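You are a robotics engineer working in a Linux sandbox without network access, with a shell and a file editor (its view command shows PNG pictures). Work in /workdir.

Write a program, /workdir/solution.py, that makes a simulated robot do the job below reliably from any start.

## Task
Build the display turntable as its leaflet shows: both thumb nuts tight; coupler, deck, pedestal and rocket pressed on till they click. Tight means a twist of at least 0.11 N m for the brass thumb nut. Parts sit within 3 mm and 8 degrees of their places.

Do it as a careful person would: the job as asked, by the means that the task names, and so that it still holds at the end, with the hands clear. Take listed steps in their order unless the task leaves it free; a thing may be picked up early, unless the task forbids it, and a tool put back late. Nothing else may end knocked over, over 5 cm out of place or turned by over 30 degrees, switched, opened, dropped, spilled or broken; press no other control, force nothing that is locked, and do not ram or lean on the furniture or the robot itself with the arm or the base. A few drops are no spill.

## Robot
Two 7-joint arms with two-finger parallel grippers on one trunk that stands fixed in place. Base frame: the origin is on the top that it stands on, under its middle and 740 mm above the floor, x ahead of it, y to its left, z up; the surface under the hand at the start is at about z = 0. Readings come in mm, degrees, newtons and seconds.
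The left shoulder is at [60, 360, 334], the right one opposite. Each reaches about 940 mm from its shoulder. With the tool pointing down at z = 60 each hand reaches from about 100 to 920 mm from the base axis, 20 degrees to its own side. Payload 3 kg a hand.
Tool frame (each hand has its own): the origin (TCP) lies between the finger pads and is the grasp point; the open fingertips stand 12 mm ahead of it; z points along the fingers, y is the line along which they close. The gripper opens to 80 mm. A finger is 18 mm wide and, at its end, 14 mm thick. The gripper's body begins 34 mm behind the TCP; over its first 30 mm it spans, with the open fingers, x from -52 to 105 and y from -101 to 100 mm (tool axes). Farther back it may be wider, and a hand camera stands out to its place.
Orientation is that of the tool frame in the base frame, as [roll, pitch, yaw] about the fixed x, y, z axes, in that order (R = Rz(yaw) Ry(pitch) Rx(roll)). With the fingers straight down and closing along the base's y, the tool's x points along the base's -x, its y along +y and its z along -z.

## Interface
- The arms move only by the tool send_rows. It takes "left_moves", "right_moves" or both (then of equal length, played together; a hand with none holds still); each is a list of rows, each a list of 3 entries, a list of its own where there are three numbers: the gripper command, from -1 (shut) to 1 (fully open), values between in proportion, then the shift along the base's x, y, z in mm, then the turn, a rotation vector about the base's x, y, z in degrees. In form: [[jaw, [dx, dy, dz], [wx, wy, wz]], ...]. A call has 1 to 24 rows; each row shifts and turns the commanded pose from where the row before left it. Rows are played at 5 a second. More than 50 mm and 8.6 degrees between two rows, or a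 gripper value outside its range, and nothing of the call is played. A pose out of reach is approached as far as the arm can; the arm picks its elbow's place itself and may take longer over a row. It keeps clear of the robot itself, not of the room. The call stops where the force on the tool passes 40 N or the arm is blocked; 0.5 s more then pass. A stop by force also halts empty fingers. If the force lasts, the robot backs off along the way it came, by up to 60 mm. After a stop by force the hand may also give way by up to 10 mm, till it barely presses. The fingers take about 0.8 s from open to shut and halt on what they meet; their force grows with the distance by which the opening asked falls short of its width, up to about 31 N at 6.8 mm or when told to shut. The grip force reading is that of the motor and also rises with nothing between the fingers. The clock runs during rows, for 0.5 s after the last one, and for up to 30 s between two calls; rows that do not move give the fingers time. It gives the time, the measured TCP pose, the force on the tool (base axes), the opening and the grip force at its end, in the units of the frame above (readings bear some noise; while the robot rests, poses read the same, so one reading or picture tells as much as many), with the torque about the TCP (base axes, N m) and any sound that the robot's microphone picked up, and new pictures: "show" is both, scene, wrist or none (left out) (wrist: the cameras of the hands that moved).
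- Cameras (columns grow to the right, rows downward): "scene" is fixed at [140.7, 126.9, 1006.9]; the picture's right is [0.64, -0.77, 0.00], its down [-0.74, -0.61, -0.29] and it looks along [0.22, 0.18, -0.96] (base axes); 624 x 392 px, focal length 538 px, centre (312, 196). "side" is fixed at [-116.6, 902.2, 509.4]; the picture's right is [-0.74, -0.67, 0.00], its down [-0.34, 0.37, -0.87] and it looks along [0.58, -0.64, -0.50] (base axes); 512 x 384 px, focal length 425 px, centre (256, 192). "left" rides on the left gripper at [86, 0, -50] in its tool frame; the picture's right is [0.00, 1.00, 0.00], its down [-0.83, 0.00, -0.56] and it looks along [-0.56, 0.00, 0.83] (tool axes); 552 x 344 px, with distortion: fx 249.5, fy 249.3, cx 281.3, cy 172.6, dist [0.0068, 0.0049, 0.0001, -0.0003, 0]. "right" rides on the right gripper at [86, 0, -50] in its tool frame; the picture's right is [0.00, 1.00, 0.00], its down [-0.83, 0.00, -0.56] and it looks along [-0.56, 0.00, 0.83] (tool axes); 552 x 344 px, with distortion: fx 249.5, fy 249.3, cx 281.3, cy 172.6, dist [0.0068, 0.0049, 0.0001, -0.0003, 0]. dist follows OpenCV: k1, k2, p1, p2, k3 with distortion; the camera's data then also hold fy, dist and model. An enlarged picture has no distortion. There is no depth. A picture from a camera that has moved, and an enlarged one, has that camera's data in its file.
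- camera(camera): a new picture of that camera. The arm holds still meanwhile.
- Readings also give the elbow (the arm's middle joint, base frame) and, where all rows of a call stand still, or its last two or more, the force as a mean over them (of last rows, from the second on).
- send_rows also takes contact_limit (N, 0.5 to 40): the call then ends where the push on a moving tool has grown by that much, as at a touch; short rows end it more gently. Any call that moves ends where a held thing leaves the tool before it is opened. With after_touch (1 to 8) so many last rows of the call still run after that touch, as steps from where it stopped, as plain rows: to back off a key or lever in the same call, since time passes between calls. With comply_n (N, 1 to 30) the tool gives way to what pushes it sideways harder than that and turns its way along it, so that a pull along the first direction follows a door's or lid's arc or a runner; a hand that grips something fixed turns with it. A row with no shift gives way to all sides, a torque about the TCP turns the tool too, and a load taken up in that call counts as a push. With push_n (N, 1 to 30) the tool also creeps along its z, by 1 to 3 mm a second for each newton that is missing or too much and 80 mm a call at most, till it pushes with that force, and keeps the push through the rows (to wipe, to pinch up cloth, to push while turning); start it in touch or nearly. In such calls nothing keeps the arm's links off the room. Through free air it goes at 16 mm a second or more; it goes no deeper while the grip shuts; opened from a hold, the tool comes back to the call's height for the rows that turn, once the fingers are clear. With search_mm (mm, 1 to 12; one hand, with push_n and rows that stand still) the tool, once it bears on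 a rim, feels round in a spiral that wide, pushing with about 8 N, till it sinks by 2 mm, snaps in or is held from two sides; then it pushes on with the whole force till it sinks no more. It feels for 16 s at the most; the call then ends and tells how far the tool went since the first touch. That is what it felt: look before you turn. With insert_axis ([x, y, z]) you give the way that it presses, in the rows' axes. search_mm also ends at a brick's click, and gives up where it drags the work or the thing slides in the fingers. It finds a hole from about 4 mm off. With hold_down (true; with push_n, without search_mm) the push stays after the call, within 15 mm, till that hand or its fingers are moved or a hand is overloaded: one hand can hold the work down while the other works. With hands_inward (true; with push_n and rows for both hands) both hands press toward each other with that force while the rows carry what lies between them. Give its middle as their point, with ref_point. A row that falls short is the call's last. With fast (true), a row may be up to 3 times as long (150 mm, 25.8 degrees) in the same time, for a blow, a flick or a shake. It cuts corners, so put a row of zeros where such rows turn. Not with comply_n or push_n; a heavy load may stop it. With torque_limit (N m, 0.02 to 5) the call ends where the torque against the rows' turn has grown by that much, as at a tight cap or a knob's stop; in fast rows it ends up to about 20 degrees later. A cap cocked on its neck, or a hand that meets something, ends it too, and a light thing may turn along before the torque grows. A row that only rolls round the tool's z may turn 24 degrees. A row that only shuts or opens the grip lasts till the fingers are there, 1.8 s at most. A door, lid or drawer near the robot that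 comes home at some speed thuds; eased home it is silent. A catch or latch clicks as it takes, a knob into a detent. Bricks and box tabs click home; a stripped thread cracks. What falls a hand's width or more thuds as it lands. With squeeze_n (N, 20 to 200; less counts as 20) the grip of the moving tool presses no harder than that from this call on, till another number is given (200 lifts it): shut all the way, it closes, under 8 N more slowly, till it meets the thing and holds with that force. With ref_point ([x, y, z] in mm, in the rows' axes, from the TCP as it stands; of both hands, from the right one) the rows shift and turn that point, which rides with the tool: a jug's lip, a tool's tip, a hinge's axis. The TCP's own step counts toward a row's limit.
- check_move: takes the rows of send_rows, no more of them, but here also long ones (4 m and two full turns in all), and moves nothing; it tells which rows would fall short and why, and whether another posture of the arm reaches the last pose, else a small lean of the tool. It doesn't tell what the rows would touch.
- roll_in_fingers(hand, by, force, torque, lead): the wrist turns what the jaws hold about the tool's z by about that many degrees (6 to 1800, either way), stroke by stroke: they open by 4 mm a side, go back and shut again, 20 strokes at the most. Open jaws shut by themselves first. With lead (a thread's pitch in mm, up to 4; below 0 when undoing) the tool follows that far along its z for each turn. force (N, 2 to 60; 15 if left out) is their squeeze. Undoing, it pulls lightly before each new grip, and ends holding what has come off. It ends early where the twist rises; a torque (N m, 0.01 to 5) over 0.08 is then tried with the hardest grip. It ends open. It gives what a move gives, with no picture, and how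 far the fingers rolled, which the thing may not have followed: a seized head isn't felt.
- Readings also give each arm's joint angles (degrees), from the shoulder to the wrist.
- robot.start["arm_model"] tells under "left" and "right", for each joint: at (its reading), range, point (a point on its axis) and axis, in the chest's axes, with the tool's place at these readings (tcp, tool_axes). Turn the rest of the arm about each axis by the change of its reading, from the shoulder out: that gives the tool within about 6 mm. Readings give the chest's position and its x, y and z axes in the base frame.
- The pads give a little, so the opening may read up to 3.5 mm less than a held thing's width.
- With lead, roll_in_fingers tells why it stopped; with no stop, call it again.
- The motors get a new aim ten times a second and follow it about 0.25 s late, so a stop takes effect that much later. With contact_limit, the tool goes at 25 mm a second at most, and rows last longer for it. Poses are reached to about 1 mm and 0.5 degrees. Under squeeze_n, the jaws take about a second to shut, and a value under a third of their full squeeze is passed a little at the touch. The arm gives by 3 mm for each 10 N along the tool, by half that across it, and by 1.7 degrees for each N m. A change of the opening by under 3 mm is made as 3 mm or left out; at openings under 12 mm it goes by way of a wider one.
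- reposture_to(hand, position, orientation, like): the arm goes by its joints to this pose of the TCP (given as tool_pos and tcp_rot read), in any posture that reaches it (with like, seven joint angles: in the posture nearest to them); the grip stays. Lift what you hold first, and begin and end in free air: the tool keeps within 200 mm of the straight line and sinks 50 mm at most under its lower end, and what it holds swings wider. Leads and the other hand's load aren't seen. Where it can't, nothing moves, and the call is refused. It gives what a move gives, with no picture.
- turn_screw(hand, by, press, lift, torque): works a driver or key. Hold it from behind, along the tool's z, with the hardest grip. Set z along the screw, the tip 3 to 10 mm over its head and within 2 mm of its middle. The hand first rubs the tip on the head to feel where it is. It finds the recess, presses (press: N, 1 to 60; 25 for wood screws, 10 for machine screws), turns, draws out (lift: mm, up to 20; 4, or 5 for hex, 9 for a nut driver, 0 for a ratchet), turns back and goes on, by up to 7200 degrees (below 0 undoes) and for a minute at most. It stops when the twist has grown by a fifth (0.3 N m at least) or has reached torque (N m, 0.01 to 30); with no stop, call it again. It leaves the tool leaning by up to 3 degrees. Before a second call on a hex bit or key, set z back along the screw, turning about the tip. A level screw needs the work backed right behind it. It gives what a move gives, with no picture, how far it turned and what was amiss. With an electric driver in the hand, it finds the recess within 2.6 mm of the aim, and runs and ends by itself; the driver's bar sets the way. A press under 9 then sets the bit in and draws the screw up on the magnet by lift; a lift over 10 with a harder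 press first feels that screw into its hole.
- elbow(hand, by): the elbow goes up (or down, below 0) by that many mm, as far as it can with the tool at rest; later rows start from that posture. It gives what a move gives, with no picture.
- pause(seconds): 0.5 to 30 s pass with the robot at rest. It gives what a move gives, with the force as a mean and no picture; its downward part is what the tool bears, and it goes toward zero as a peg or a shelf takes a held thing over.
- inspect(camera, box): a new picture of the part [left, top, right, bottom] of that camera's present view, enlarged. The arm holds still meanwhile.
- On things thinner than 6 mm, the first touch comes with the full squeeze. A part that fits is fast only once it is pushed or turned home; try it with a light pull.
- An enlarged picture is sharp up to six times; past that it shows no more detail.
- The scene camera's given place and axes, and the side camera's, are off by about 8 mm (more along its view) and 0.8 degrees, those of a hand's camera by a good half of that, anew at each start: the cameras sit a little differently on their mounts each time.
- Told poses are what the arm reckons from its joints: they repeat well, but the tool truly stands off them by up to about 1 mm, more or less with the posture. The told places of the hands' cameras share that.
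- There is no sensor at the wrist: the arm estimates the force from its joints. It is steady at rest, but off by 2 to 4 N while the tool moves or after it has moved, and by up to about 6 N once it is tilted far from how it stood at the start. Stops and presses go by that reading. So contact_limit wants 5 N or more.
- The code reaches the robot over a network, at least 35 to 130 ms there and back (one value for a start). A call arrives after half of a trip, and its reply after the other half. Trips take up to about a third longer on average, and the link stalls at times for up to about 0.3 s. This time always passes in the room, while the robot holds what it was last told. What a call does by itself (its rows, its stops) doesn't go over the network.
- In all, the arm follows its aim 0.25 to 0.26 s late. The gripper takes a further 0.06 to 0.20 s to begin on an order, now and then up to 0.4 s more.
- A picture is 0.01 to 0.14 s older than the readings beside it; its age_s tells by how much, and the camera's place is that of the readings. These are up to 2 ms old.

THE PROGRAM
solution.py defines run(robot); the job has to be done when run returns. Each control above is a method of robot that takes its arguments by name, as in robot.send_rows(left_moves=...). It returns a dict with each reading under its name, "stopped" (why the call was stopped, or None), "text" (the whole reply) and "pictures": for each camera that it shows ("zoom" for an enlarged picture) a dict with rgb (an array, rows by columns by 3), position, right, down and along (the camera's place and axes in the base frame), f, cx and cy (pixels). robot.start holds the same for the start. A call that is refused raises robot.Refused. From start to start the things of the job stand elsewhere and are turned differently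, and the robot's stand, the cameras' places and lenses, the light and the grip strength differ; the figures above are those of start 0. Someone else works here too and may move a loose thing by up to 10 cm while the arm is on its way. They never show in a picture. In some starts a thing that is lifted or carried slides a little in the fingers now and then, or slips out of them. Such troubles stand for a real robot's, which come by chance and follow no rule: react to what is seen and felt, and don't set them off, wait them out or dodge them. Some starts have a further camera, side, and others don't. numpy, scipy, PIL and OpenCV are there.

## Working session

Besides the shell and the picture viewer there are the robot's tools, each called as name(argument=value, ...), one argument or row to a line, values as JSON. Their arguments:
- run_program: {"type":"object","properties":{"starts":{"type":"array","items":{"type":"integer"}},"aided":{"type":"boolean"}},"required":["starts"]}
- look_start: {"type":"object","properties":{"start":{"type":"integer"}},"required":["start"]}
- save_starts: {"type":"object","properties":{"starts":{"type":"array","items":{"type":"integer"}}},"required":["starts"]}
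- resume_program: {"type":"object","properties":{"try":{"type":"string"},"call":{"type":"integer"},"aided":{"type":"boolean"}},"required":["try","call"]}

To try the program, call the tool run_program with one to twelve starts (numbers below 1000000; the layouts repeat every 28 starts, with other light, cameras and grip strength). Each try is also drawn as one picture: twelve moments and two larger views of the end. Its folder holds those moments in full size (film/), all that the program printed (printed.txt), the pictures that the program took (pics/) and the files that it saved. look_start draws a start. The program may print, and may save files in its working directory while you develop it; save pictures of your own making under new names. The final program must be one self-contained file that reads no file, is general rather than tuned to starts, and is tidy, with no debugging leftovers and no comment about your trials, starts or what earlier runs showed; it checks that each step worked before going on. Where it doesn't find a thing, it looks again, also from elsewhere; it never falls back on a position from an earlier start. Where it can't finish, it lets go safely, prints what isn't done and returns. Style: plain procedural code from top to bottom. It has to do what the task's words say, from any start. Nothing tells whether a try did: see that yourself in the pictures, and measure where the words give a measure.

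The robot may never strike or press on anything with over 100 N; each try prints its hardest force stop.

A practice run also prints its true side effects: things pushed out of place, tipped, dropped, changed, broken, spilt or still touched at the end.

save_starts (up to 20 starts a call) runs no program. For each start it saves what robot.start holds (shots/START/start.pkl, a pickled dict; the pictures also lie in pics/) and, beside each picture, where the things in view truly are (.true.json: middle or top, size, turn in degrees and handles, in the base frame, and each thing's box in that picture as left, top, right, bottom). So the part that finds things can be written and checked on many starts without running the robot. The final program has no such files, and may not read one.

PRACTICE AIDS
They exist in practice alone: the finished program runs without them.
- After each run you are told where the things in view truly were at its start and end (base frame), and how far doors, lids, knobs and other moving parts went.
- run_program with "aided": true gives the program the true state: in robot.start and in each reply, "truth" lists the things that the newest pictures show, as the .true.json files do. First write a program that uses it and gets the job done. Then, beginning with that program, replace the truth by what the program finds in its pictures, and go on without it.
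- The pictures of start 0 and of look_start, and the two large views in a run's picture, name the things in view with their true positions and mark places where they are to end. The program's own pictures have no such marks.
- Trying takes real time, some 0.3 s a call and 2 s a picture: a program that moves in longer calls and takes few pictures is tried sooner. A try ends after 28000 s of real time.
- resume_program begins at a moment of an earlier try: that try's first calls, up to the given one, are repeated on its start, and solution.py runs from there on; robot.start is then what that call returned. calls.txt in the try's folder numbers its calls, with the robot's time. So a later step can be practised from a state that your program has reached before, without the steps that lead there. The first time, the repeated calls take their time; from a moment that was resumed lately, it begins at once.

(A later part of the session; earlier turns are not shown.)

```bash
cd /workdir; cat src/f_arm.py src/g_planning.py
```

```text
# ---------------------------------------------------------------- the left arm: postures and the room round it

SHOULDER = np.array([60.0, 360.0, 334.0])
SIGNS = np.array([-1, 1, -1, 1, -1, 1, -1])
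LIMITS = np.array([(-164, 164), (-99, 99), (-164, 164), (6, 174), (-164, 164), (-33, 179), (-209, 119)])
UPPER_ARM, FOREARM, ELBOW_OFFSET, WRIST_OFFSET, HAND_LENGTH = 316, 384, 82.5, 88, 207
HAND_BOXES = np.array([[(-26, -104, -60), (26, 104, -32)], [(-34, -104, -110), (34, 104, -60)], [(70, -18, -82), (108, 18, -38)],
                       [(-54, -18, -90), (-28, 18, -46)], [(30, -18, -110), (90, 18, -60)]])
HAND_CORNERS = np.vstack([box(*corners.T) for corners in np.r_[HAND_BOXES, finger_boxes(40)]])
HAND_BALLS = np.array([(0, y * share, z, radius) for y, z, radius in ((73, -53, 23), (58, -97, 33)) for share in (-1, -0.33, 0.33, 1)]
                      + [(93, 0, -59, 12), (-40, 0, -68, 18)])
# What the arm keeps clear of: its own base, the trunk and the base of the right arm, as (x, y, z, radius).
FIXED_BALLS = np.array([(65, 354, 0, 106), (65, 354, 40, 108), (65, 354, 85, 103), (65, 354, 119, 104), (-20, 360, 44, 103),
                        (60, 360, 174, 84), (60, 360, 214, 85), (30, 0, 20, 62), (30, 0, 100, 62)]
                       + [(30, 0, z, 24) for z in range(160, 900, 40)] + [(60, -360, z, 110) for z in range(0, 700, 100)])
LOW_HOVER, HOVER, LOW_TRAVEL, TRAVEL = 45, 70, 105, 175
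WIDE_OPEN = 80


def cheapest(options):
    return min((option for option in options if option and option.cost < np.inf), key=lambda option: option.cost, default=None)


def angle_round(axis, a, b):
    return np.degrees(np.arctan2((cross(a, b) * axis).sum(-1), (a * b).sum(-1)))


def links(joints):
    """For rows of joint angles: the seven joint axes, the elbow, the wrist and the tool's pose."""
    angles = np.radians(joints * SIGNS).T[..., None]
    axes = [np.array([0.0, 1.0, 0.0]), UP + np.zeros((len(joints), 3))]
    for angle in angles[:6]:
        axes.append(axes[-2] * np.cos(angle) + cross(axes[-1], axes[-2]) * np.sin(angle))
    upper, hinge, fore, pitch, z = axes[3:]
    outward = cross(pitch, z)
    x = outward * np.cos(angles[6]) + cross(z, outward) * np.sin(angles[6])
    elbow = SHOULDER + UPPER_ARM * upper + ELBOW_OFFSET * cross(hinge, upper)
    wrist = elbow + FOREARM * fore - ELBOW_OFFSET * cross(hinge, fore)
    tool = np.tile(np.eye(4), (len(joints), 1, 1))
    tool[:, :3] = np.stack([x, cross(z, x), z, wrist + HAND_LENGTH * z - WRIST_OFFSET * outward], 2)
    return np.stack(axes[1:], 1), elbow, wrist, tool


def postures(pose):
    """Rows of joint angles that put the tool at this pose, a few for each angle of the last joint."""
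    last, branch, side = np.array(np.meshgrid(np.arange(*LIMITS[6], 4), (1, -1), (1, -1))).reshape(3, -1, 1)
    x, y, z, at = pose[:3].T
    outward = np.cos(np.radians(last)) * x + np.sin(np.radians(last)) * y
    pitch, reach = cross(z, outward), at - HAND_LENGTH * z + WRIST_OFFSET * outward - SHOULDER
    a, b, c = np.hypot(UPPER_ARM, ELBOW_OFFSET), np.hypot(FOREARM, ELBOW_OFFSET), norm(reach, axis=1, keepdims=True)
    along, slant = reach / c, (reach / c * pitch).sum(1, keepdims=True)
    with np.errstate(invalid="ignore", divide="ignore"):
        at_wrist = np.arccos((b * b + c * c - a * a) / (2 * b * c)) + np.arctan2(ELBOW_OFFSET, FOREARM)
        at_shoulder = np.arccos((a * a + c * c - b * b) / (2 * a * c)) + np.arctan2(ELBOW_OFFSET, UPPER_ARM)
        share, across = -slant / np.tan(at_wrist) / np.sqrt(1 - slant ** 2), unit(pitch - slant * along)
        across = share * across + branch * np.sqrt(1 - share ** 2) * cross(along, across)
        fore, upper = np.cos(at_wrist) * along + np.sin(at_wrist) * across, np.cos(at_shoulder) * along - np.sin(at_shoulder) * across
        hinge, swing = cross(along, across), side * unit(cross(UP, upper))
        joints = SIGNS * np.c_[angle_round(UP, np.array([0, 1, 0]), swing), angle_round(swing, UP, upper),
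                               angle_round(upper, swing, hinge), angle_round(hinge, upper, fore), angle_round(fore, hinge, pitch),
                               angle_round(pitch, fore, z), -last]
        return joints[((joints > LIMITS[:, 0]) & (joints < LIMITS[:, 1])).all(1)]


def follow(joints, pose):
    """Where rows of joint angles end up when the tool moves on to a nearby pose, and whether each gets there smoothly."""
    smooth = True
    for share in (1 / 4, 1 / 3, 1 / 2, 1, 1):
        axes, elbow, wrist, tool = links(joints)
        pivots = np.stack([SHOULDER + 0 * elbow] * 3 + [elbow, wrist, wrist, tool[:, :3, 3]], 1)
        slopes = np.concatenate([cross(axes, tool[:, None, :3, 3] - pivots), 200 * axes], 2) * SIGNS[:, None]
        error = np.c_[pose[:3, 3] - tool[:, :3, 3], 100 * cross(tool[:, :3, :3].transpose(0, 2, 1), pose[:3, :3].T).sum(1)]
        step = share * np.degrees(slopes @ np.linalg.solve(slopes.transpose(0, 2, 1) @ slopes + 20 * np.eye(6), error[..., None]))[..., 0]
        joints = joints + step
        smooth &= ((abs(step) < 10) & (joints > LIMITS[:, 0] + 1) & (joints < LIMITS[:, 1] - 1)).all(1)
    return joints, smooth & (norm(error, axis=1) < 3)


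def balls(centres, radii):
    return np.dstack([np.stack(centres, 1), np.tile(radii, (len(centres[0]), 1))])


def arm_room(joints, around, travelling=False, carried=None):
    """For rows of joint angles: how far (mm, or degrees) the arm stays from its limits, from itself and from what is around.

    The robot wants more room when it is travelling by its joints. The hand counts against the things
    around only where `carried` gives the points of its load (which may be none).
    """
    axes, elbow, wrist, tool = links(joints)
    _, swing, upper, hinge, fore, pitch, z = axes.transpose(1, 0, 2)
    flange = tool[:, :3, 3] - HAND_LENGTH * z
    shoulder = balls([SHOULDER + 35 * swing - 70 * UP] + [SHOULDER + d * swing for d in (-68, 0, 68)]
                     + [SHOULDER + d * upper for d in (70, 130, 190)], [72] + [75] * 6)
    lower_arm = balls([elbow + d * hinge for d in (-55, 55)] + [wrist - d * fore for d in (310, 260, 210)], [55] * 5)
    wrist = balls([wrist - d * fore - 80 * pitch for d in (160, 110, 60)] + [wrist + d * pitch for d in (-75, -30, 15)]
                  + [flange + d * z for d in (-19, 15, 65)], [30, 45, 40, 36, 36, 64, 53, 36, 36])
    fingers = [(0, side * (around.opening / 2 + 5), -8, 13) for side in (1, -1)]
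    hand = np.r_[HAND_BALLS, fingers, np.zeros((0, 4)) if carried is None else np.c_[carried, np.full(len(carried), 3)]]
    hand = balls((tool[:, :3, :3] @ hand[:, :3].T + tool[:, :3, 3:]).transpose(2, 0, 1), hand[:, 3])

    def gaps(a, b):
        distance = np.sqrt(sum((a[:, :, None, k] - b[:, None, :, k]) ** 2 for k in range(3)))
        return (distance - a[:, :, None, 3] - b[:, None, :, 3]).min((1, 2))

    def from_obstacles(a):
        return (np.minimum(around.tree.query(a[..., :3], distance_upper_bound=135)[0], a[..., 2]) - a[..., 3]).min(1) - 22

    far = np.hstack([wrist, hand])
    whole = np.hstack([lower_arm, far])
    return np.min([np.minimum(joints - LIMITS[:, 0], LIMITS[:, 1] - joints).min(1) * 2 - 8 * travelling,
                   gaps(far, shoulder) - 20 * travelling, gaps(wrist[:, 1:2], shoulder[:, [1, 3]]) - 23,
                   gaps(whole, FIXED_BALLS[None]) - 5 * travelling, around.wall - (whole[..., 0] + whole[..., 3]).max(1) - 25,
                   from_obstacles(lower_arm) - 40, from_obstacles(wrist if carried is None else far),
                   abs(joints[:, None] - around.refused).max(2).min(1) - 20 * travelling], axis=0)


def hand_room(points, pose, opening, heights=(0,)):
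    """How far the hand stays from these points, at this pose and at these heights above it."""
    boxes = np.r_[HAND_BOXES, finger_boxes(opening)]
    corners = moved(pose, HAND_CORNERS)
    points = points[((points > corners.min(0) - 12) & (points < corners.max(0) + (12, 12, 12 + max(heights)))).all(1)]
    points = np.vstack([points - height * UP for height in heights])
    points = moved(inv(pose), points[points[:, 2] > corners[:, 2].min() - 12])
    outside = np.maximum(boxes[:, None, 0] - points, points - boxes[:, None, 1])
    return norm(np.maximum(outside, 0), axis=2).min(initial=12)


def lowest_of_hand(pose):
    return moved(pose, HAND_CORNERS)[:, 2].min()


def posture_cost(joints, room, around):
    return (0.15 * abs(joints[:, 2]) + 0.03 * abs(joints - around.joints).sum(1) + np.maximum(0, 15 - room)
            + 12 * np.maximum(0, 5 - room) + np.where(room > 0, 0, np.inf))


def walk(joints, room, poses, around):
    """Follow these tool poses from rows of joint angles; yields each pose with the rows there and their least room so far."""
    for pose in poses:
        joints, room, alive = joints.copy(), room.copy(), room > 0
        if alive.any():
            joints[alive], reached = follow(joints[alive], pose)
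            room[alive] = np.where(reached, np.minimum(room[alive], arm_room(joints[alive], around)), -np.inf)
        yield pose, joints, room


def way_down(pose, around, turns=(), least=LOW_HOVER):
    """The best way to come down on this tool pose and to turn there: the posture to start from, the place to hover, the cost.

    Near the arm's own base there is no room overhead, so the hand comes in from farther out, and if need be only `least` above.
    """
    joints = postures(pose)
    room = np.where(abs(joints[:, 2]) < 120, arm_room(joints, around), -np.inf) if len(joints) else np.zeros(0)
    joints, room, options = joints[room > 0], room[room > 0], []
    if not len(joints):
        return None
    for _, _, room in walk(joints, room, [pose @ spin(turn) for turn in turns], around):
        pass
    usual, most = max(LOW_HOVER, LOW_TRAVEL - pose[2, 3]), max(LOW_HOVER, TRAVEL - pose[2, 3])
    outward = 35 * unit((pose[:3, 3] - SHOULDER) * (1 - UP)) + 20 * UP
    for detour, height, step in ((0, usual, (most - usual) / 3 * UP), (12, usual, outward), (40, least, outward)):
        if room.max() <= 0 or any(option.cost < 50 for option in options):
            break
        *_, (low, *there) = walk(joints, room, [raised(pose, share * height) for share in (0.5, 1)], around)
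        for entry, start, left in walk(*there, [frame(k * step) @ low for k in range(4)], around):
            if left.max() <= 0 or detour and hand_room(around.points, entry, around.opening) < 10:
                break
            cost = posture_cost(start, np.minimum(left, arm_room(start, around, travelling=True)), around)
            cost += detour + 0.15 * max(0, TRAVEL - entry[2, 3]) + 2 * max(0, LOW_TRAVEL - entry[2, 3])
            hover = raised(pose, min(HOVER, (low if detour else entry)[2, 3] - pose[2, 3]))
            options.append(SimpleNamespace(cost=cost.min(), joints=start[cost.argmin()], pose=pose, hover=hover))
    return cheapest(options)


def between(start, goal):
    return np.linspace(start, goal, int(abs(goal - start).max() / 4) + 2)


def route(goal, around, carried):
    """Postures to go through, joint by joint, so that the arm and its load stay clear and the hand stays high.

    Where an end of the way is cramped, that much less room will do near it.
    """
    def clear(joints):
        at = links(joints)[3][:, :3, 3]
        allowance = (lack - 0.1 * norm(at[:, None] - ends, axis=2)).max(1, initial=0) + 2
        return at[:, 2].min() > ends[:, 2].min(initial=TRAVEL) - 25 and (arm_room(joints, around, True, carried) + allowance).min() > 0

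    start, chance = around.joints, np.random.default_rng(len(around.refused))
    ends, lack = links(np.array([start, goal]))[3][:, :3, 3], -arm_room(np.array([start, goal]), around, True, carried)
    detours = [[]] + [[np.clip(start + (goal - start) * chance.uniform(0.1, 0.9) + chance.normal(0, spread, 7) * (1, 1, 0.5, 1, 1, 1, 1),
                               LIMITS[:, 0] + 8, LIMITS[:, 1] - 8)] for spread in np.linspace(5, 45, 600)]
    for detour in detours:
        stops = [start, *detour, goal]
        if clear(np.array(stops)) and all(clear(between(a, b)) for a, b in zip(stops, stops[1:])):
            return [joints for a, b in zip(stops, stops[1:]) for joints in legs(a, b)]
    raise RuntimeError("there is no clear way for the arm")


def legs(start, goal):
    """Cut a joint move into pieces over which the tool goes nearly straight."""
    path = links(between(start, goal))[3][:, :3, 3]
    off_line = norm(cross(path - path[0], unit(path[-1] - path[0])), axis=1).max()
    if max(off_line, norm(path - path[0], axis=1).max() - norm(path[-1] - path[0])) < 130 and path[:, 2].min() > path[[0, -1], 2].min() - 30:
        return [goal]
    return legs(start, (start + goal) / 2) + legs((start + goal) / 2, goal)


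# ---------------------------------------------------------------- choosing grasps and places

PAD = 3.5
# How the open fingers stand round a grip: their gap, how far they stay short of it, how far aside and how far askew.
# All but the first are for tight places; as they shut, the fingers shove the part to the middle and turn it square.
STANCES = [SimpleNamespace(gap=gap, short=short, aside=aside, skew=skew) for gap, short, aside, skew in (
    (9, 0, 0, 0), (5, 0, 0, 0), (6, 4, 0, 0), (6, 7, 0, 0), (6, 0, 12, 0), (6, 0, -12, 0), (6, 0, 23, 0), (6, 0, -23, 0),
    (6, 0, 0, 35), (6, 0, 0, -35), (5, 7, 0, 12), (5, 7, 0, -12), (5, 9.5, 0, 22), (5, 9.5, 0, -22))]
RISE = (0, 10, 20, 32, 45, 58, HOVER)
SHOVE = 37  # so far the plinth may be pushed to make room
NEAREST_WALL = 680  # the arm keeps within this till it has seen the leaflet, which leans against the wall


def joints_now(cell):
    return np.array(cell.now["left_joint angles"], float)


def surroundings(cell, without=None):
    """Everything that stands on the top, as points. For the arm's checks they are thinned out, and tall things get a wide berth."""
    points = np.vstack([-999 * UP] + [moved(thing.pose, thing.shape.skin) for thing in cell.things if thing is not without])
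    coarse = np.vstack([points] + [points[points[:, 2] > 120] + shift for shift in box((-25,), (-30, 30), (20,))])
    wall = min((thing.pose[0, 3] + 100 for thing in cell.things if thing.name == "leaflet"), default=NEAREST_WALL)
    return SimpleNamespace(points=points, tree=cKDTree(np.unique((coarse / 14).round(), axis=0) * 14), wall=wall, known={},
                           joints=joints_now(cell), opening=cell.now["left_opening"], refused=np.array(cell.refused))


def failures_at(cell, pose):
    return sum(distance < 12 and angle < 12 for distance, angle in (apart(pose, other) for other in cell.failed))


def approach(cell, around, pose, opening):
    """How to bring the hand down on this pose with the fingers so far open, or None."""
    key = (pose * [20, 20, 20, 2] + 0.001).round().astype(int).tobytes(), opening
    if key not in around.known:
        room, failures = hand_room(around.points, pose, opening, RISE), failures_at(cell, pose)
        way = around.known[key] = way_down(pose, changed(around, opening=opening)) if room > 1.5 and failures < 2 else None
        if way:
            way.cost += max(0, 12 - room) + 4 * max(0, 4 - room) + 120 * failures
    return around.known[key]


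def slant_of(hold):
    """How far the fingers lean from the axis of a part that they hold; `hold` is the part's pose in the tool frame."""
    return 180 - lean_of(hold)


def grasp_groups(thing, stance):
    """The ways to take the thing, the most natural first: (cost, grip, hold, tool poses that differ only in yaw)."""
    lean, squared, groups = lean_of(thing.pose), (spin(stance.skew) @ thing.pose)[:3, :3], []
    for number, place in enumerate(KINDS[thing.name].grips):
        widest = place.width + 0.5 * abs(stance.skew)
        place = changed(place, stance=stance, widest=widest, opening=widest + stance.gap + 2 * abs(stance.aside), release=widest + 7)
        if place.closing:
            ways = [[squared @ place.closing]]
        elif abs(squared[2, 2]) < 0.99:
            ways = [[cross(UP, squared[:, 2])], [cross(squared[:, 2], UP)]]
        else:
            ways = [] if stance.skew else [[(thing.pose @ spin(turn))[:3, 1] for turn in range(0, 360, 15 if stance is STANCES[0] else 9)]]
        lifts = (0, 2, 4, 5.5, 7) if 45 < lean < 135 else (0,)
        for each, (rank, height), lift, pitch in product(ways, enumerate(place.heights), lifts, range(-45, 61, 5)):
            if abs(unit(each[0])[2]) < 0.15 and place.opening <= WIDE_OPEN and (abs(pitch) >= 30 or not stance.short):
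                cost = abs(pitch) + 4 * rank + 2 * lift + (0 if place.mounts else 5) + number
                groups.append((cost, place, moved(thing.pose, (*place.at, height)) + lift * UP, pitch, each))
    own, aside = moved(thing.pose, thing.shape.skin), frame((0, stance.aside, 0))
    for cost, place, middle, pitch, ways in sorted(groups, key=lambda group: group[0]):
        in_hand = frame((stance.short * np.sign(pitch), 0, 0), (0, 180 + pitch, 0)) @ frame((0, 0, -PAD))
        poses = [frame(middle, (0, 0, np.degrees(np.arctan2(-x, y)))) @ in_hand for x, y, _ in ways]
        hold = hold_at(poses[0] @ aside, place, thing)
        # The pads' grooves would twist a round part that leans only a little from them.
        grooved = not place.closing and 3 < min(slant_of(hold), 180 - slant_of(hold)) < 28
        if not grooved and lowest_of_hand(poses[0]) > 1.8:
            poses = [pose @ aside for pose in poses if hand_room(own, pose, place.widest + 2.5) > 0.6]
            if poses:
                yield cost, place, hold, poses


def hold_at(pose, place, thing):
    """The thing's pose in the tool frame once the fingers have shut on it from this tool pose."""
    squared = frame(pose[:3, 3], place.stance.skew * UP) @ frame(-pose[:3, 3]) @ thing.pose
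    return frame((0, place.stance.aside, 0)) @ inv(pose) @ squared


def plan_mount(cell, around, name, seat, hold, opening):
    """How to bring a part that is held so onto its seat, turned in whichever way suits the arm."""
    seats = [seat @ spin(turn) for turn in np.arange(0, 360, 360 / (KINDS[name].symmetry or 24))]
    ways = [(approach(cell, around, cell.plinth.pose @ seat @ inv(hold), opening), seat) for seat in seats]
    return cheapest(changed(way, seat=seat) for way, seat in ways if way)


def plan_direct(cell, thing, seat, stance=STANCES[0]):
    """The best grasp from which the thing can go straight onto its seat."""
    around, best = surroundings(cell, thing), None
    for cost, place, hold, poses in grasp_groups(thing, stance):
        if best and 2 * cost + 25 > best.cost:
            break
        for pose in poses if place.mounts and slant_of(hold) <= KINDS[thing.name].most_slant else ():
            way = approach(cell, around, pose, place.opening)
            onward = way and plan_mount(cell, around, thing.name, seat, hold_at(pose, place, thing), place.release)
            if onward:
                best = cheapest([best, changed(way, cost=2 * cost + way.cost + onward.cost, grip=place, slant=slant_of(hold), direct=True)])
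    return best


def set_down_pose(thing, hold):
    """A tool pose over the origin that stands the held thing up, or else lays it on its side, or else puts it back as it lay."""
    upright, tool = np.degrees(np.arctan2(hold[0, 2], -hold[2, 2])), thing.pose @ inv(hold)
    rests = [] if thing.name == "rocket" or abs(hold[1, 2]) > 0.3 else [0, 90] if lean_of(thing.pose) > 135 else [0]
    ideals = [(upright - np.copysign(rest, upright), rest) for rest in rests]
    options = [(ideal - np.copysign(left, ideal), rest, 2 * (left + rest)) for ideal, rest in ideals for left in np.arange(0, 21, 2.5)]
    for pitch, rest, cost in options + [(np.degrees(np.arctan2(tool[2, 0], -tool[2, 2])), lean_of(thing.pose), 250 * (thing.name != "rocket"))]:
        pose = pointing_down((0, 0, 0), 0, pitch)
        corners, middle = moved(pose @ hold, thing.shape.corners), moved(pose @ hold, thing.shape.middle)
        pose = frame((-middle[0], -middle[1], -corners[:, 2].min())) @ pose
        if -46 < pitch < 62 and lowest_of_hand(pose) > 1.5:
            return SimpleNamespace(pose=pose, rest=rest, cost=cost, radius=norm((corners - middle)[:, :2], axis=1).max())
    return None


def free_spots(cell, around, near, radius):
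    """Places on the bare top, well within the arm's reach, with room for a thing of this radius."""
    taken = ~cell.ground
    rows, columns = np.int32(np.round((around.points[:, :2] - GROUND[0, 0, :2]) / CELL)).T
    taken[np.clip(rows, 0, taken.shape[0] - 1), np.clip(columns, 0, taken.shape[1] - 1)] = True
    room = cv2.distanceTransform(np.uint8(~taken), cv2.DIST_L2, 5) * CELL - radius
    reach = norm(GROUND[..., :2] - SHOULDER[:2], axis=2)
    cost = 0.06 * norm(GROUND - near, axis=2) - np.minimum(room, 50) + 0.5 * np.maximum(0, 320 - reach)
    cost[(room < 10) | (reach < 220) | (reach > 660) | (GROUND[..., 0] < 130)] = np.inf
    for _ in range(8):
        if cost.min() < np.inf:
            spot = GROUND.reshape(-1, 3)[cost.argmin()]
            cost[norm(GROUND - spot, axis=2) < 45] = np.inf
            yield spot


def plan_set_down(cell, thing, hold, opening, seat):
    """Where and how to put the held thing down so that it can be taken again: for its seat, or at least to stand it up."""
    around, stand, options = surroundings(cell, thing), set_down_pose(thing, hold), []
    after = changed(cell, things=[other for other in cell.things if other is not thing])
    for spot in free_spots(cell, around, middle_of(thing), stand.radius) if stand else ():
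        ways = filter(None, (approach(cell, around, frame(spot, (0, 0, yaw)) @ stand.pose, opening) for yaw in range(0, 360, 24)))
        for way in sorted(ways, key=lambda way: way.cost)[:15 if stand.rest > 45 else 3 if KINDS[thing.name].symmetry else 1]:
            pose = way.pose @ hold
            if stand.rest < 10:
                pose = settled(thing.shape, frame(pose[:3, 3], (0, 0, np.degrees(np.arctan2(pose[1, 0], pose[0, 0])))), 0)
            lying = thing_at(thing.name, pose)
            options.append(changed(way, result=pose, radius=stand.radius, onward=plan_direct(after, lying, seat)))
            if options[-1].onward or stand.rest > 45 and thing.name != "rocket" and plan_shift(after, lying, STANCES[0], only_forward=True):
                return options[-1]
    return options[0] if options else None


def plan_shift(cell, thing, stance, only_forward=False):
    """The best grasp for putting the thing down anew; with `only_forward`, it must then be nearer to upright."""
    around, best = surroundings(cell, thing), None
    for cost, place, hold, poses in grasp_groups(thing, stance):
        if best and cost + 10 > best.cost:
            break
        stand = set_down_pose(thing, hold)
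        if stand and not (only_forward and stand.rest > lean_of(thing.pose) - 45 or best and cost + stand.cost > best.cost):
            for way in filter(None, (approach(cell, around, pose, place.opening) for pose in poses)):
                best = cheapest([best, changed(way, cost=cost + stand.cost + way.cost, grip=place, direct=False)])
    return None if only_forward and best and best.cost > 230 else best


def plan_grasp(cell, thing, seat):
    """The grasp to take next: one for the seat if there is a good one, else one for putting the thing down anew."""
    direct = plan_direct(cell, thing, seat)
    if direct and direct.slant <= KINDS[thing.name].easy_slant and direct.cost < 150:
        return direct
    best = None
    for rank, stance in enumerate(STANCES):
        if not best or best.cost > 130 + 10 * rank:
            shift = plan_shift(cell, thing, stance)
            best = cheapest([best, shift and changed(shift, cost=shift.cost + 10 * rank)])
    if best and direct:
        down = plan_set_down(cell, thing, hold_at(best.pose, best.grip, thing), best.grip.release, seat)
        onward = down and down.onward
        straighter = onward and direct.slant > max(onward.slant + 8, KINDS[thing.name].easy_slant)
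        return best if straighter or onward and best.cost + onward.cost < direct.cost else direct
    return best or direct


def plan_shove(cell, thing, seat):
    """How to push the plinth a little aside, with the fingers at one of its sides, so that the hand can get at the thing."""
    plinth, around = cell.plinth, surroundings(cell)
    others = [other for other in cell.things if other is not plinth]
    points = surroundings(changed(cell, things=[other for other in others if other.name != "deck"])).points
    for side in sorted((plinth.pose @ spin(turn) for turn in range(0, 360, 90)), key=lambda side: (side[:3, 3] - SHOULDER) @ side[:3, 0]):
        shift = frame(-SHOVE * side[:3, 0])
        aside = changed(plinth, pose=shift @ plinth.pose)
        after = changed(cell, plinth=aside, things=[aside, *others])
        if abs(moved(inv(aside.pose), points)[:, :2]).max(1).min() > 95 and apart(aside.pose, cell.first_place)[0] < 46:
            poses = [side @ pointing_down((110, 0, 24), yaw, pitch) for yaw, pitch in ((0, 0), (0, 15), (0, 30), (180, 0), (180, -15))]
            way = cheapest(approach(cell, around, pose, 40) for pose in poses if approach(after, surroundings(after), shift @ pose, 40))
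            if way and plan_grasp(after, thing, seat):
                return changed(way, shift=-(SHOVE + 11) * side[:3, 0])
    return None


def plan_strokes(cell, nut):
    """The widest sweep of the wrist over the nut at this pose, and the way down to where each stroke starts."""
    around = changed(surroundings(cell), opening=NUT_OPENING)
    at = nut[:3, 3] + (KINDS["nut"].grips[0].heights[0] + PAD) * UP
    yaws = np.arange(0, 360, 12)
    rooms = np.array([hand_room(around.points, pointing_down(at, yaw), 27) for yaw in yaws])
    best = None
    for sweep, (k, yaw) in product((120, 96, 72, 48, 24), enumerate(yaws)):
        room, pose = rooms[np.arange(k - sweep // 12, k + 1)].min(), pointing_down(at, yaw)
        cost = 6000 / sweep + 120 * failures_at(cell, pose)
        if room > 1.5 and not (best and cost + 10 > best.cost):
            way = way_down(pose, around, range(24, sweep + 1, 24), least=22)
            best = cheapest([best, way and changed(way, cost=cost + way.cost + 8 * max(0, 5 - room), sweep=sweep)])
    return best
```

```bash
cd /workdir; cat src/h_motion.py src/i_looking.py
```

```text
# ---------------------------------------------------------------- moving

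STILL = (0, 0, 0)
PARKING_PLACE = (400, -500, 425)


def call(cell, control, **arguments):
    """Use one of the robot's controls, keep what it reads and hears, and notice a part that has got away."""
    try:
        reply = getattr(cell.robot, control)(**arguments)
    except cell.robot.Refused as refusal:
        raise RuntimeError(f"{control} was refused: {refusal}") from refusal
    cell.now.update(reply)
    cell.heard += reply["text"].partition("heard:")[2].partition("\n")[0]
    cell.at_rest = control in ("pause", "inspect")
    log_call(cell, control, arguments, reply)  #dbg
    if cell.held and ("left the tool" in reply["text"] or cell.now["left_opening"] < cell.held.grip.width - 4.5):
        name, cell.held, cell.stale, cell.aim = cell.held.name, None, True, tool_now(cell)
        raise RuntimeError(f"the {name} has slipped out of the fingers")
    return reply


def tool_now(cell, hand="left"):
    turn = Rotation.from_euler("xyz", cell.now[hand + "_tcp_rot"], degrees=True)
    return frame(cell.now[hand + "_tool_pos"], turn.as_rotvec(degrees=True))


def row(opening, shift=STILL, turn=STILL):
    return [float(np.clip(opening / 40 - 1, -1, 1)), [float(v) for v in shift], [float(v) for v in turn]]


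def play(cell, rows, **options):
    """Play these rows with the left hand; tells whether it was not stopped."""
    return not any(call(cell, "send_rows", left_moves=rows[k:k + 24], **options)["stopped"] for k in range(0, len(rows), 24))


def set_jaws(cell, opening):
    cell.opening = opening
    if abs(opening - cell.now["left_opening"]) > 1:
        play(cell, [row(opening)])


def move(cell, pose, step=30, touch=None):
    """Go straight to the pose; with `touch`, stop at a push of so many newtons. Tells whether the hand got there."""
    shift, turn = pose[:3, 3] - cell.aim[:3, 3], turn_of(pose @ inv(cell.aim))
    if norm(shift) < 0.01 and norm(turn) < 0.01:
        return True
    count = int(max(norm(shift) / step, norm(turn) / 7)) + 1
    played = play(cell, [row(cell.opening, shift / count, turn / count)] * count, **({"contact_limit": touch} if touch else {}))
    distance, angle = apart(tool_now(cell), pose)
    arrived = played and distance < 3 and angle < 2.5
    cell.aim = pose if arrived else tool_now(cell)
    log("   off aim", vec(tool_now(cell) @ inv(frame(pose[:3, 3]) @ frame(turn=turn_of(pose))))[3:], tool_now(cell)[:3, 3] - pose[:3, 3], arrived)  #dbg
    return arrived


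def push(cell, force, **options):
    """Bear straight down with this force."""
    play(cell, [row(cell.opening)] * 4, push_n=force, insert_axis=[0, 0, -1], **options)
    cell.aim = tool_now(cell)


def load_points(cell):
    """A few points of what the hand holds, in the tool frame."""
    if not cell.held:
        return np.zeros((0, 3))
    corners = cell.held.shape.corners
    return moved(cell.held.hold, corners[::max(1, len(corners) // 24)])


def swing(cell, joints, halvings=4):
    """One move by the joints. With a load the robot refuses moves that tilt it on the way, so these are cut in halves."""
    pose = links(joints[None])[3][0]
    orientation = Rotation.from_matrix(pose[:3, :3]).as_euler("xyz", degrees=True)
    try:
        call(cell, "reposture_to", hand="left", position=pose[:3, 3].tolist(), orientation=orientation.tolist(), like=joints.tolist())
    except RuntimeError as trouble:
        cell.aim = cell.entry = cell.hover = tool_now(cell)
        if not isinstance(trouble.__cause__, cell.robot.Refused):
            raise
        log("refused", joints_now(cell).round(), joints.round(), halvings, trouble)  #dbg
        if not (halvings and cell.held):
            cell.refused.append(joints)
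            raise
        swing(cell, (joints_now(cell) + joints) / 2, halvings - 1)
        return swing(cell, joints, halvings - 1)
    distance, angle = apart(tool_now(cell), pose)
    cell.aim = cell.entry = cell.hover = pose if distance < 3 else tool_now(cell)
    if distance > 20 or angle > 10:
        cell.refused.append(joints)
        raise RuntimeError("the arm has stopped short")


def travel(cell, goal):
    """Take the arm through free air to this posture."""
    for joints in route(goal, surroundings(cell), load_points(cell)):
        swing(cell, joints)


def hover_over(cell, way):
    cell.goal = way.pose
    travel(cell, way.joints)
    cell.hover = way.hover
    if not move(cell, way.hover):
        raise RuntimeError("the hand can't get over its goal")


def lift(cell):
    """Go straight up, slowly at first, to the height at which the hand hovered."""
    for height, step in ((min(cell.aim[2, 3] + 16, cell.hover[2, 3]), 6), (cell.hover[2, 3], 20)):
        if height > cell.aim[2, 3] + 2:
            move(cell, raised(cell.aim, height - cell.aim[2, 3]), step)


def leave(cell):
    """Go up and out the way the hand came."""
    lift(cell)
    move(cell, cell.entry, step=20)


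def park_right_hand(cell):
    """Take the right hand, which is not needed, up and out of the way."""
    shift = PARKING_PLACE - tool_now(cell, "right")[:3, 3] - 90 * UP
    count = int(norm(shift) / 40) + 1
    call(cell, "send_rows", right_moves=[row(WIDE_OPEN, 30 * UP)] * 3)
    call(cell, "send_rows", right_moves=[row(WIDE_OPEN, shift / count)] * count)


# ---------------------------------------------------------------- looking with the left hand's camera

# Where the camera stands to look over the whole top; each search goes on to the next list.
STATIONS = [[(370, y, 470) for y in (660, 420, 180, -60)], [(440, y, 430) for y in (-120, 90, 300, 510, 720)],
            [(330, y, 520) for y in (760, 530, 280, 40)]]
SURVEY_BOXES = [(138, 0, 414, 184), (138, 160, 414, 344)]
FINGER_BOX, FINGER_OPENING = (120, 170, 440, 344), 50


def take_view(cell, box=None):
    """A picture from the hand at rest: of this part of what its camera sees, or of all."""
    if not cell.at_rest:
        call(cell, "pause", seconds=0.5)
    box = [int(side) for side in ((0, 0, *cell.lens.size) if box is None else box)]
    picture, tool = call(cell, "inspect", camera="left", box=box)["pictures"]["zoom"], tool_now(cell)
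    screens = [(finger_shape(cell.now["left_opening"]), tool)] + ([(cell.held.shape, tool @ cell.held.hold)] if cell.held else [])
    return SimpleNamespace(
        tool=tool, camera=tool @ cell.mount, f=picture["f"], centre=np.array([picture["cx"], picture["cy"]]) - 0.5, screens=screens,
        size=np.array(picture["rgb"].shape[1::-1]), image=cv2.GaussianBlur(np.float32(picture["rgb"]), (0, 0), 0.8) * cell.gains)


def close_view(cell, point, radius):
    """An enlarged picture of what lies within this radius of the point."""
    lens, seen = cell.lens, moved(inv(tool_now(cell) @ cell.mount), point)
    depth = max(seen[2], 40)
    half = lens.size / 2 * np.clip(2 * radius * lens.f / depth / lens.size[1], 1 / 6, 1)
    middle = np.clip(seen[:2] / depth * lens.f + lens.centre, half, lens.size - half)
    return take_view(cell, np.r_[middle - half, middle + half])


def point_camera(cell, target, distance, pitch=10, yaw=0):
    """Bring the camera this far from the target, with the hand as near to this yaw as the arm allows."""
    around, options = surroundings(cell), []
    for turn, flatter, farther in product(range(-150, 181, 30), (0, 20), (0, 60)):
        pose = pointing_down(STILL, yaw + turn, pitch - flatter)
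        pose[:3, 3] = target - moved(pose @ cell.mount, (distance + farther) * UP)
        joints = postures(pose)
        if len(joints):
            cost = posture_cost(joints, arm_room(joints, around, True, load_points(cell)), around)
            options.append(SimpleNamespace(cost=cost.min() + abs(turn) + 2 * flatter + farther, joints=joints[cost.argmin()]))
    if not cheapest(options):
        raise RuntimeError("the camera can't be brought to where it would see")
    travel(cell, cheapest(options).joints)


def go_to_station(cell, station):
    point_camera(cell, station * (1 - UP), station[2], pitch=34)


def survey(cell):
    """Pictures of the whole top, from other places than the last time."""
    views, cell.surveys = [], cell.surveys + 1
    for station in STATIONS[(cell.surveys - 1) % len(STATIONS)]:
        go_to_station(cell, station)
        if not cell.held:
            set_jaws(cell, WIDE_OPEN)
        views += [take_view(cell, box) for box in SURVEY_BOXES]
    for view in views:
        read_colours(view)
    return views


def finger_marks(opening):
    """The lines on the fingers that face the camera: each tip, and both borders of the light side."""
    lines = [((3, 10.8), (8.5, 10.8)), ((9.55, 7), (9.55, -5)), ((14.35, 6), (14.35, -4))]
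    marks = [(np.array([(8.75, side * (opening / 2 + y), z) for y, z in line]), np.array([1.0, 0, 0])) for line in lines for side in (1, -1)]
    return make_shape([(None, box((0, 1), (0, 1), (-101, -100)))], marks, 0.4)


def find_fingers(view, opening):
    """How far the dark fingertips stand, in the view, from where the camera's mount puts them."""
    dark_then_light = ([((y, 9.9), (y, 11.9)) for y in np.linspace(3, 8.5, 6)] + [((8.8, z), (10.3, z)) for z in np.linspace(-5, 7, 6)]
                       + [((6, z), (13, z)) for z in (-4, 1, 6)])
    steps, brightness, score = np.arange(-14, 14.1, 0.5), np.log(view.image.mean(2) + 6), 0
    shifts = box(steps, steps, steps)
    for pair, side in product(dark_then_light, (1, -1)):
        pixels = [project(view, moved(view.tool, shifts + (8.75, side * (opening / 2 + y), z))) for y, z in pair]
        dark, light = (brightness[tuple(np.int32(np.clip(each + 0.5, 0, view.size - 1)).T[::-1])] for each in pixels)
        score = score + np.clip(light - dark, -0.6, 0.6)
    return shifts[score.argmax()]


def calibrate_on_fingers(cell, view, shift=STILL):
    """Correct the camera's mount so that the fingers are seen where they are; gives how well they match."""
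    view.camera, view.screens = view.tool @ cell.mount, []
    pose, share = fit([view], finger_marks(cell.now["left_opening"]), view.tool @ frame(shift), np.array([1.5, 1.5, 1.5, 0, 0, 0.7]), 1.2,
                      view.tool[:3, :3], STILL)
    log("fingers", vec(inv(view.tool) @ pose), share); shot("fingers", view, [(finger_marks(cell.now["left_opening"]), pose)])  #dbg
    if share > 0.4:
        cell.mount = inv(pose) @ view.camera
    return share


def prepare_camera(cell):
    """Set the camera's colours by the wooden top, and its place on the hand by the fingers."""
    for station in (STATIONS[0][2], STATIONS[0][1], STATIONS[1][2]):
        go_to_station(cell, station)
        set_jaws(cell, FINGER_OPENING)
        cell.gains = cell.gains * white_balance([take_view(cell)])
        view = take_view(cell, FINGER_BOX)
        if calibrate_on_fingers(cell, view, find_fingers(view, cell.now["left_opening"])) > 0.4:
            cell.calibrated = True
            return
    raise RuntimeError("the hand's camera doesn't show the fingers")


def level_camera(cell):
    """Turn the camera's mount till the plinth, seen from close by, lies level."""
    view = close_view(cell, moved(cell.plinth.pose, TOP * UP), 110)
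    set_jaws(cell, FINGER_OPENING)
    fingers = take_view(cell, FINGER_BOX)
    for _ in range(2):
        view.camera = view.tool @ cell.mount
        pose, share = fit([view], cell.plinth.shape, cell.plinth.pose, np.array([6, 6, 3, 1, 1, 2]), 6)
        eye, tilt = view.camera[:3, 3], np.degrees(cross(pose[:3, 2], UP))
        log("level", vec(pose), share)  #dbg
        if share < 0.5 or norm(tilt) > 2:
            raise RuntimeError("the plinth doesn't show clearly")
        levelling = frame(eye, tilt) @ frame(-eye)
        cell.mount, cell.plinth.pose = inv(view.tool) @ levelling @ view.camera, levelling @ pose
        calibrate_on_fingers(cell, fingers)


def find_plinth(cell, views):
    """Find the plinth in the survey, then look closely for its exact pose and for which way round it stands."""
    plinth, before = cell.plinth, cell.plinth.pose
    for found in detect(views, {"plinth": plinth.shape})[:2]:
        plinth.pose = found.pose
        point_camera(cell, moved(plinth.pose, TOP * UP), 270)
        view = take_view(cell)
        plinth.pose = fit([view], plinth.shape, plinth.pose, np.array([6, 6, 3, 0, 0, 3]), 10)[0]
        view = close_view(cell, moved(plinth.pose, TOP * UP), 110)
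        fits = [fit([view], plinth.shape, plinth.pose @ spin(turn), np.array([2, 2, 2, 0.5, 0.5, 1]), 3) for turn in (0, 90, 180, 270)]
        pose, share = max(fits, key=lambda entry: entry[1] - apart(entry[0], before)[1] / 9000)
        plinth.pose = frame(turn=np.degrees(cross(pose[:3, 2], UP))) @ pose
        plinth.pose[:3, 3] = pose[:3, 3]
        log("plinth", vec(plinth.pose), [round(s, 2) for _, s in fits], true_of(cell, plinth)); shot("plinth", view, [(plinth.shape, pose)])  #dbg
        if share > 0.45:
            return
    plinth.pose = before
    raise RuntimeError("the plinth is not to be seen")


def track_plinth(cell, motions=(np.eye(4),)):
    """Bring the plinth's pose up to date from where the hand is; tells whether it was seen near where one of these motions takes it."""
    plinth, view = cell.plinth, take_view(cell)
    fits = [fit([view], plinth.shape, plinth.pose @ motion, np.array([4, 4, 0.7, 0, 0, 3]), 6) for motion in motions]
    pose, share = max(fits, key=lambda entry: entry[1])
    log("track", vec(pose), round(share, 2), true_of(cell, plinth), true_nuts()); shot("track", view, [(plinth.shape, pose)])  #dbg
    if share > 0.4:
        plinth.pose = pose
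    return share > 0.4


def refresh(cell, views):
    """Bring what is known of the loose things up to date with these views: first what others may lie on, then the rest."""
    wanted = [step.name for step in cell.steps if not step.turns]
    for names in ({"rack"} | {"deck"} & set(wanted), set(wanted) - {"deck"}):
        for thing in [thing for thing in cell.things if thing.name in names]:
            showing = [view for view in views if in_sight(view, thing, cell.things)]
            if showing:
                seen = judged(showing, thing)
                thing.pose, thing.sureness = seen.pose, seen.sureness
                log_thing("lost" if seen.sureness < 0.2 else "kept", cell, thing)  #dbg
        cell.things = [thing for thing in cell.things if thing.sureness > 0.2]
        for thing in detect(views, {name: SHAPES[name] for name in sorted(names)}, cell.things):
            if thing.sureness > 0.35 or sum(other.name == thing.name for other in cell.things) < wanted.count(thing.name):
                cell.things.append(thing)
                log_thing("new", cell, thing)  #dbg
        for view in views if "rack" in names else ():
            rub_out_racks(view, cell.things)


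def take_stock(cell, views):
    """Work out from a survey where everything stands, and where the top is bare."""
    for view in views:
        view.camera = view.tool @ cell.mount
    cell.things = [cell.plinth] + (find_leaflets(views, cell.plinth.pose[0, 3] + 90) or [t for t in cell.things if t.name == "leaflet"])
    log("leaflets", [vec(t.pose) for t in cell.things[1:]])  #dbg
    refresh(cell, views)
    cell.ground, cell.stale = open_ground(views, surroundings(cell).points), False
    log_missing(cell)  #dbg


def look_over(cell):
    views = survey(cell)
    find_plinth(cell, views)
    if cell.first_place is None:
        level_camera(cell)
        cell.first_place = cell.plinth.pose
    take_stock(cell, views)


def open_wide(cell):
    """Take empty fingers out of the camera's way, if there is room."""
    around = changed(surroundings(cell), opening=WIDE_OPEN)
    if not cell.held and hand_room(around.points, cell.aim, WIDE_OPEN) > 4 and arm_room(around.joints[None], around) > 0:
        set_jaws(cell, WIDE_OPEN)


def look_around(cell):
    """See what lies under the hand."""
    open_wide(cell)
    view = take_view(cell)
    read_colours(view)
    refresh(cell, [view])
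    shot("around", view, [(t.shape, t.pose) for t in cell.things])  #dbg


def measure_hold(cell):
    """See how the part really sits in the fingers; tells whether it was seen there."""
    part = cell.held
    view = close_view(cell, moved(tool_now(cell) @ part.hold, part.shape.middle), 1.2 * part.shape.radius)
    view.screens, pads = view.screens[:1], moved(inv(part.hold), PAD * UP)
    loose, grooved = np.array([2, 0.3, 2, 0.7, 4, 1.5]), np.array([0.4, 0.3, 2, 0.4, 0.7, 3 if KINDS[part.name].symmetry else 0])

    def fitted(slide, spread):
        return fit([view], part.shape, view.tool @ slide @ part.hold, spread, 2.5, view.tool[:3, :3], pads)

    pose, share = fitted(np.eye(4), loose if part.grip.closing or slant_of(part.hold) > 5 else grooved)
    if share < 0.55:
        slides = [frame((x, 0, z + PAD), (0, turn, 0)) @ frame(-PAD * UP) for x, z, turn in product((0, 4, -4), (0, 4, 8, -3), (0, 12, -12))]
        other, best = max((fitted(slide, loose) for slide in slides), key=lambda entry: entry[1])
        pose, share = (other, best) if best > share + 0.08 else (pose, share)
    log("hold", part.name, vec(inv(view.tool) @ pose @ inv(part.hold)), round(share, 2)); shot("hold", view, [(part.shape, pose)])  #dbg
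    if share > 0.3:
        part.hold = inv(view.tool) @ pose
    return share > 0.3


def sharpen_on(cell, seat, radius):
    """Shift the plinth's pose till what lies round this seat matches exactly."""
    plinth = cell.plinth
    view = close_view(cell, moved(plinth.pose @ seat, STILL), radius)
    pose, share = fit([view], plinth.shape, plinth.pose, np.array([0.7, 0.7, 0, 0, 0, 0]), 1.5)
    log("sharpen", (pose - plinth.pose)[:3, 3], round(share, 2)); shot("sharpen", view, [(plinth.shape, pose), *view.screens[1:]])  #dbg
    if share > 0.4:
        plinth.pose = pose


def seen_on_seat(cell, name, seat, heights):
    """The pose of a part on or above its seat, or None if it isn't to be seen there from any side."""
    shape, plinth, tracked = SHAPES[name], cell.plinth, True
    under = joined([(SHAPES["plinth"], np.eye(4))] + [(SHAPES[other], at) for other, at in cell.built if at is not seat])
    middle, spread = shape.middle + np.mean(heights) * UP, np.array([0.4, 0.4, 2, 0, 0, 4 if KINDS[name].symmetry else 0])
    for yaw in (None, 0, 90, -90):
        if yaw is not None:
            leave(cell)
            if not tracked:
                look_over(cell)
            point_camera(cell, moved(plinth.pose @ seat, middle), 220, yaw=yaw)
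        tracked = track_plinth(cell)
        if tracked:
            view = close_view(cell, moved(plinth.pose @ seat, middle), 1.2 * shape.radius + 0.5 * max(heights))
            fits = [fit([view], shape, raised(plinth.pose @ seat, height), spread, 2, screens=[(under, plinth.pose)]) for height in heights]
            pose, share = max(fits, key=lambda entry: entry[1])
            log("seen", name, vec(inv(plinth.pose @ seat) @ pose), [round(s, 2) for _, s in fits], true_of(cell, thing_at(name, pose))); shot("seen", view, [(shape, pose)], [(under, plinth.pose)])  #dbg
            if share > 0.4:
                return pose
    return None
```

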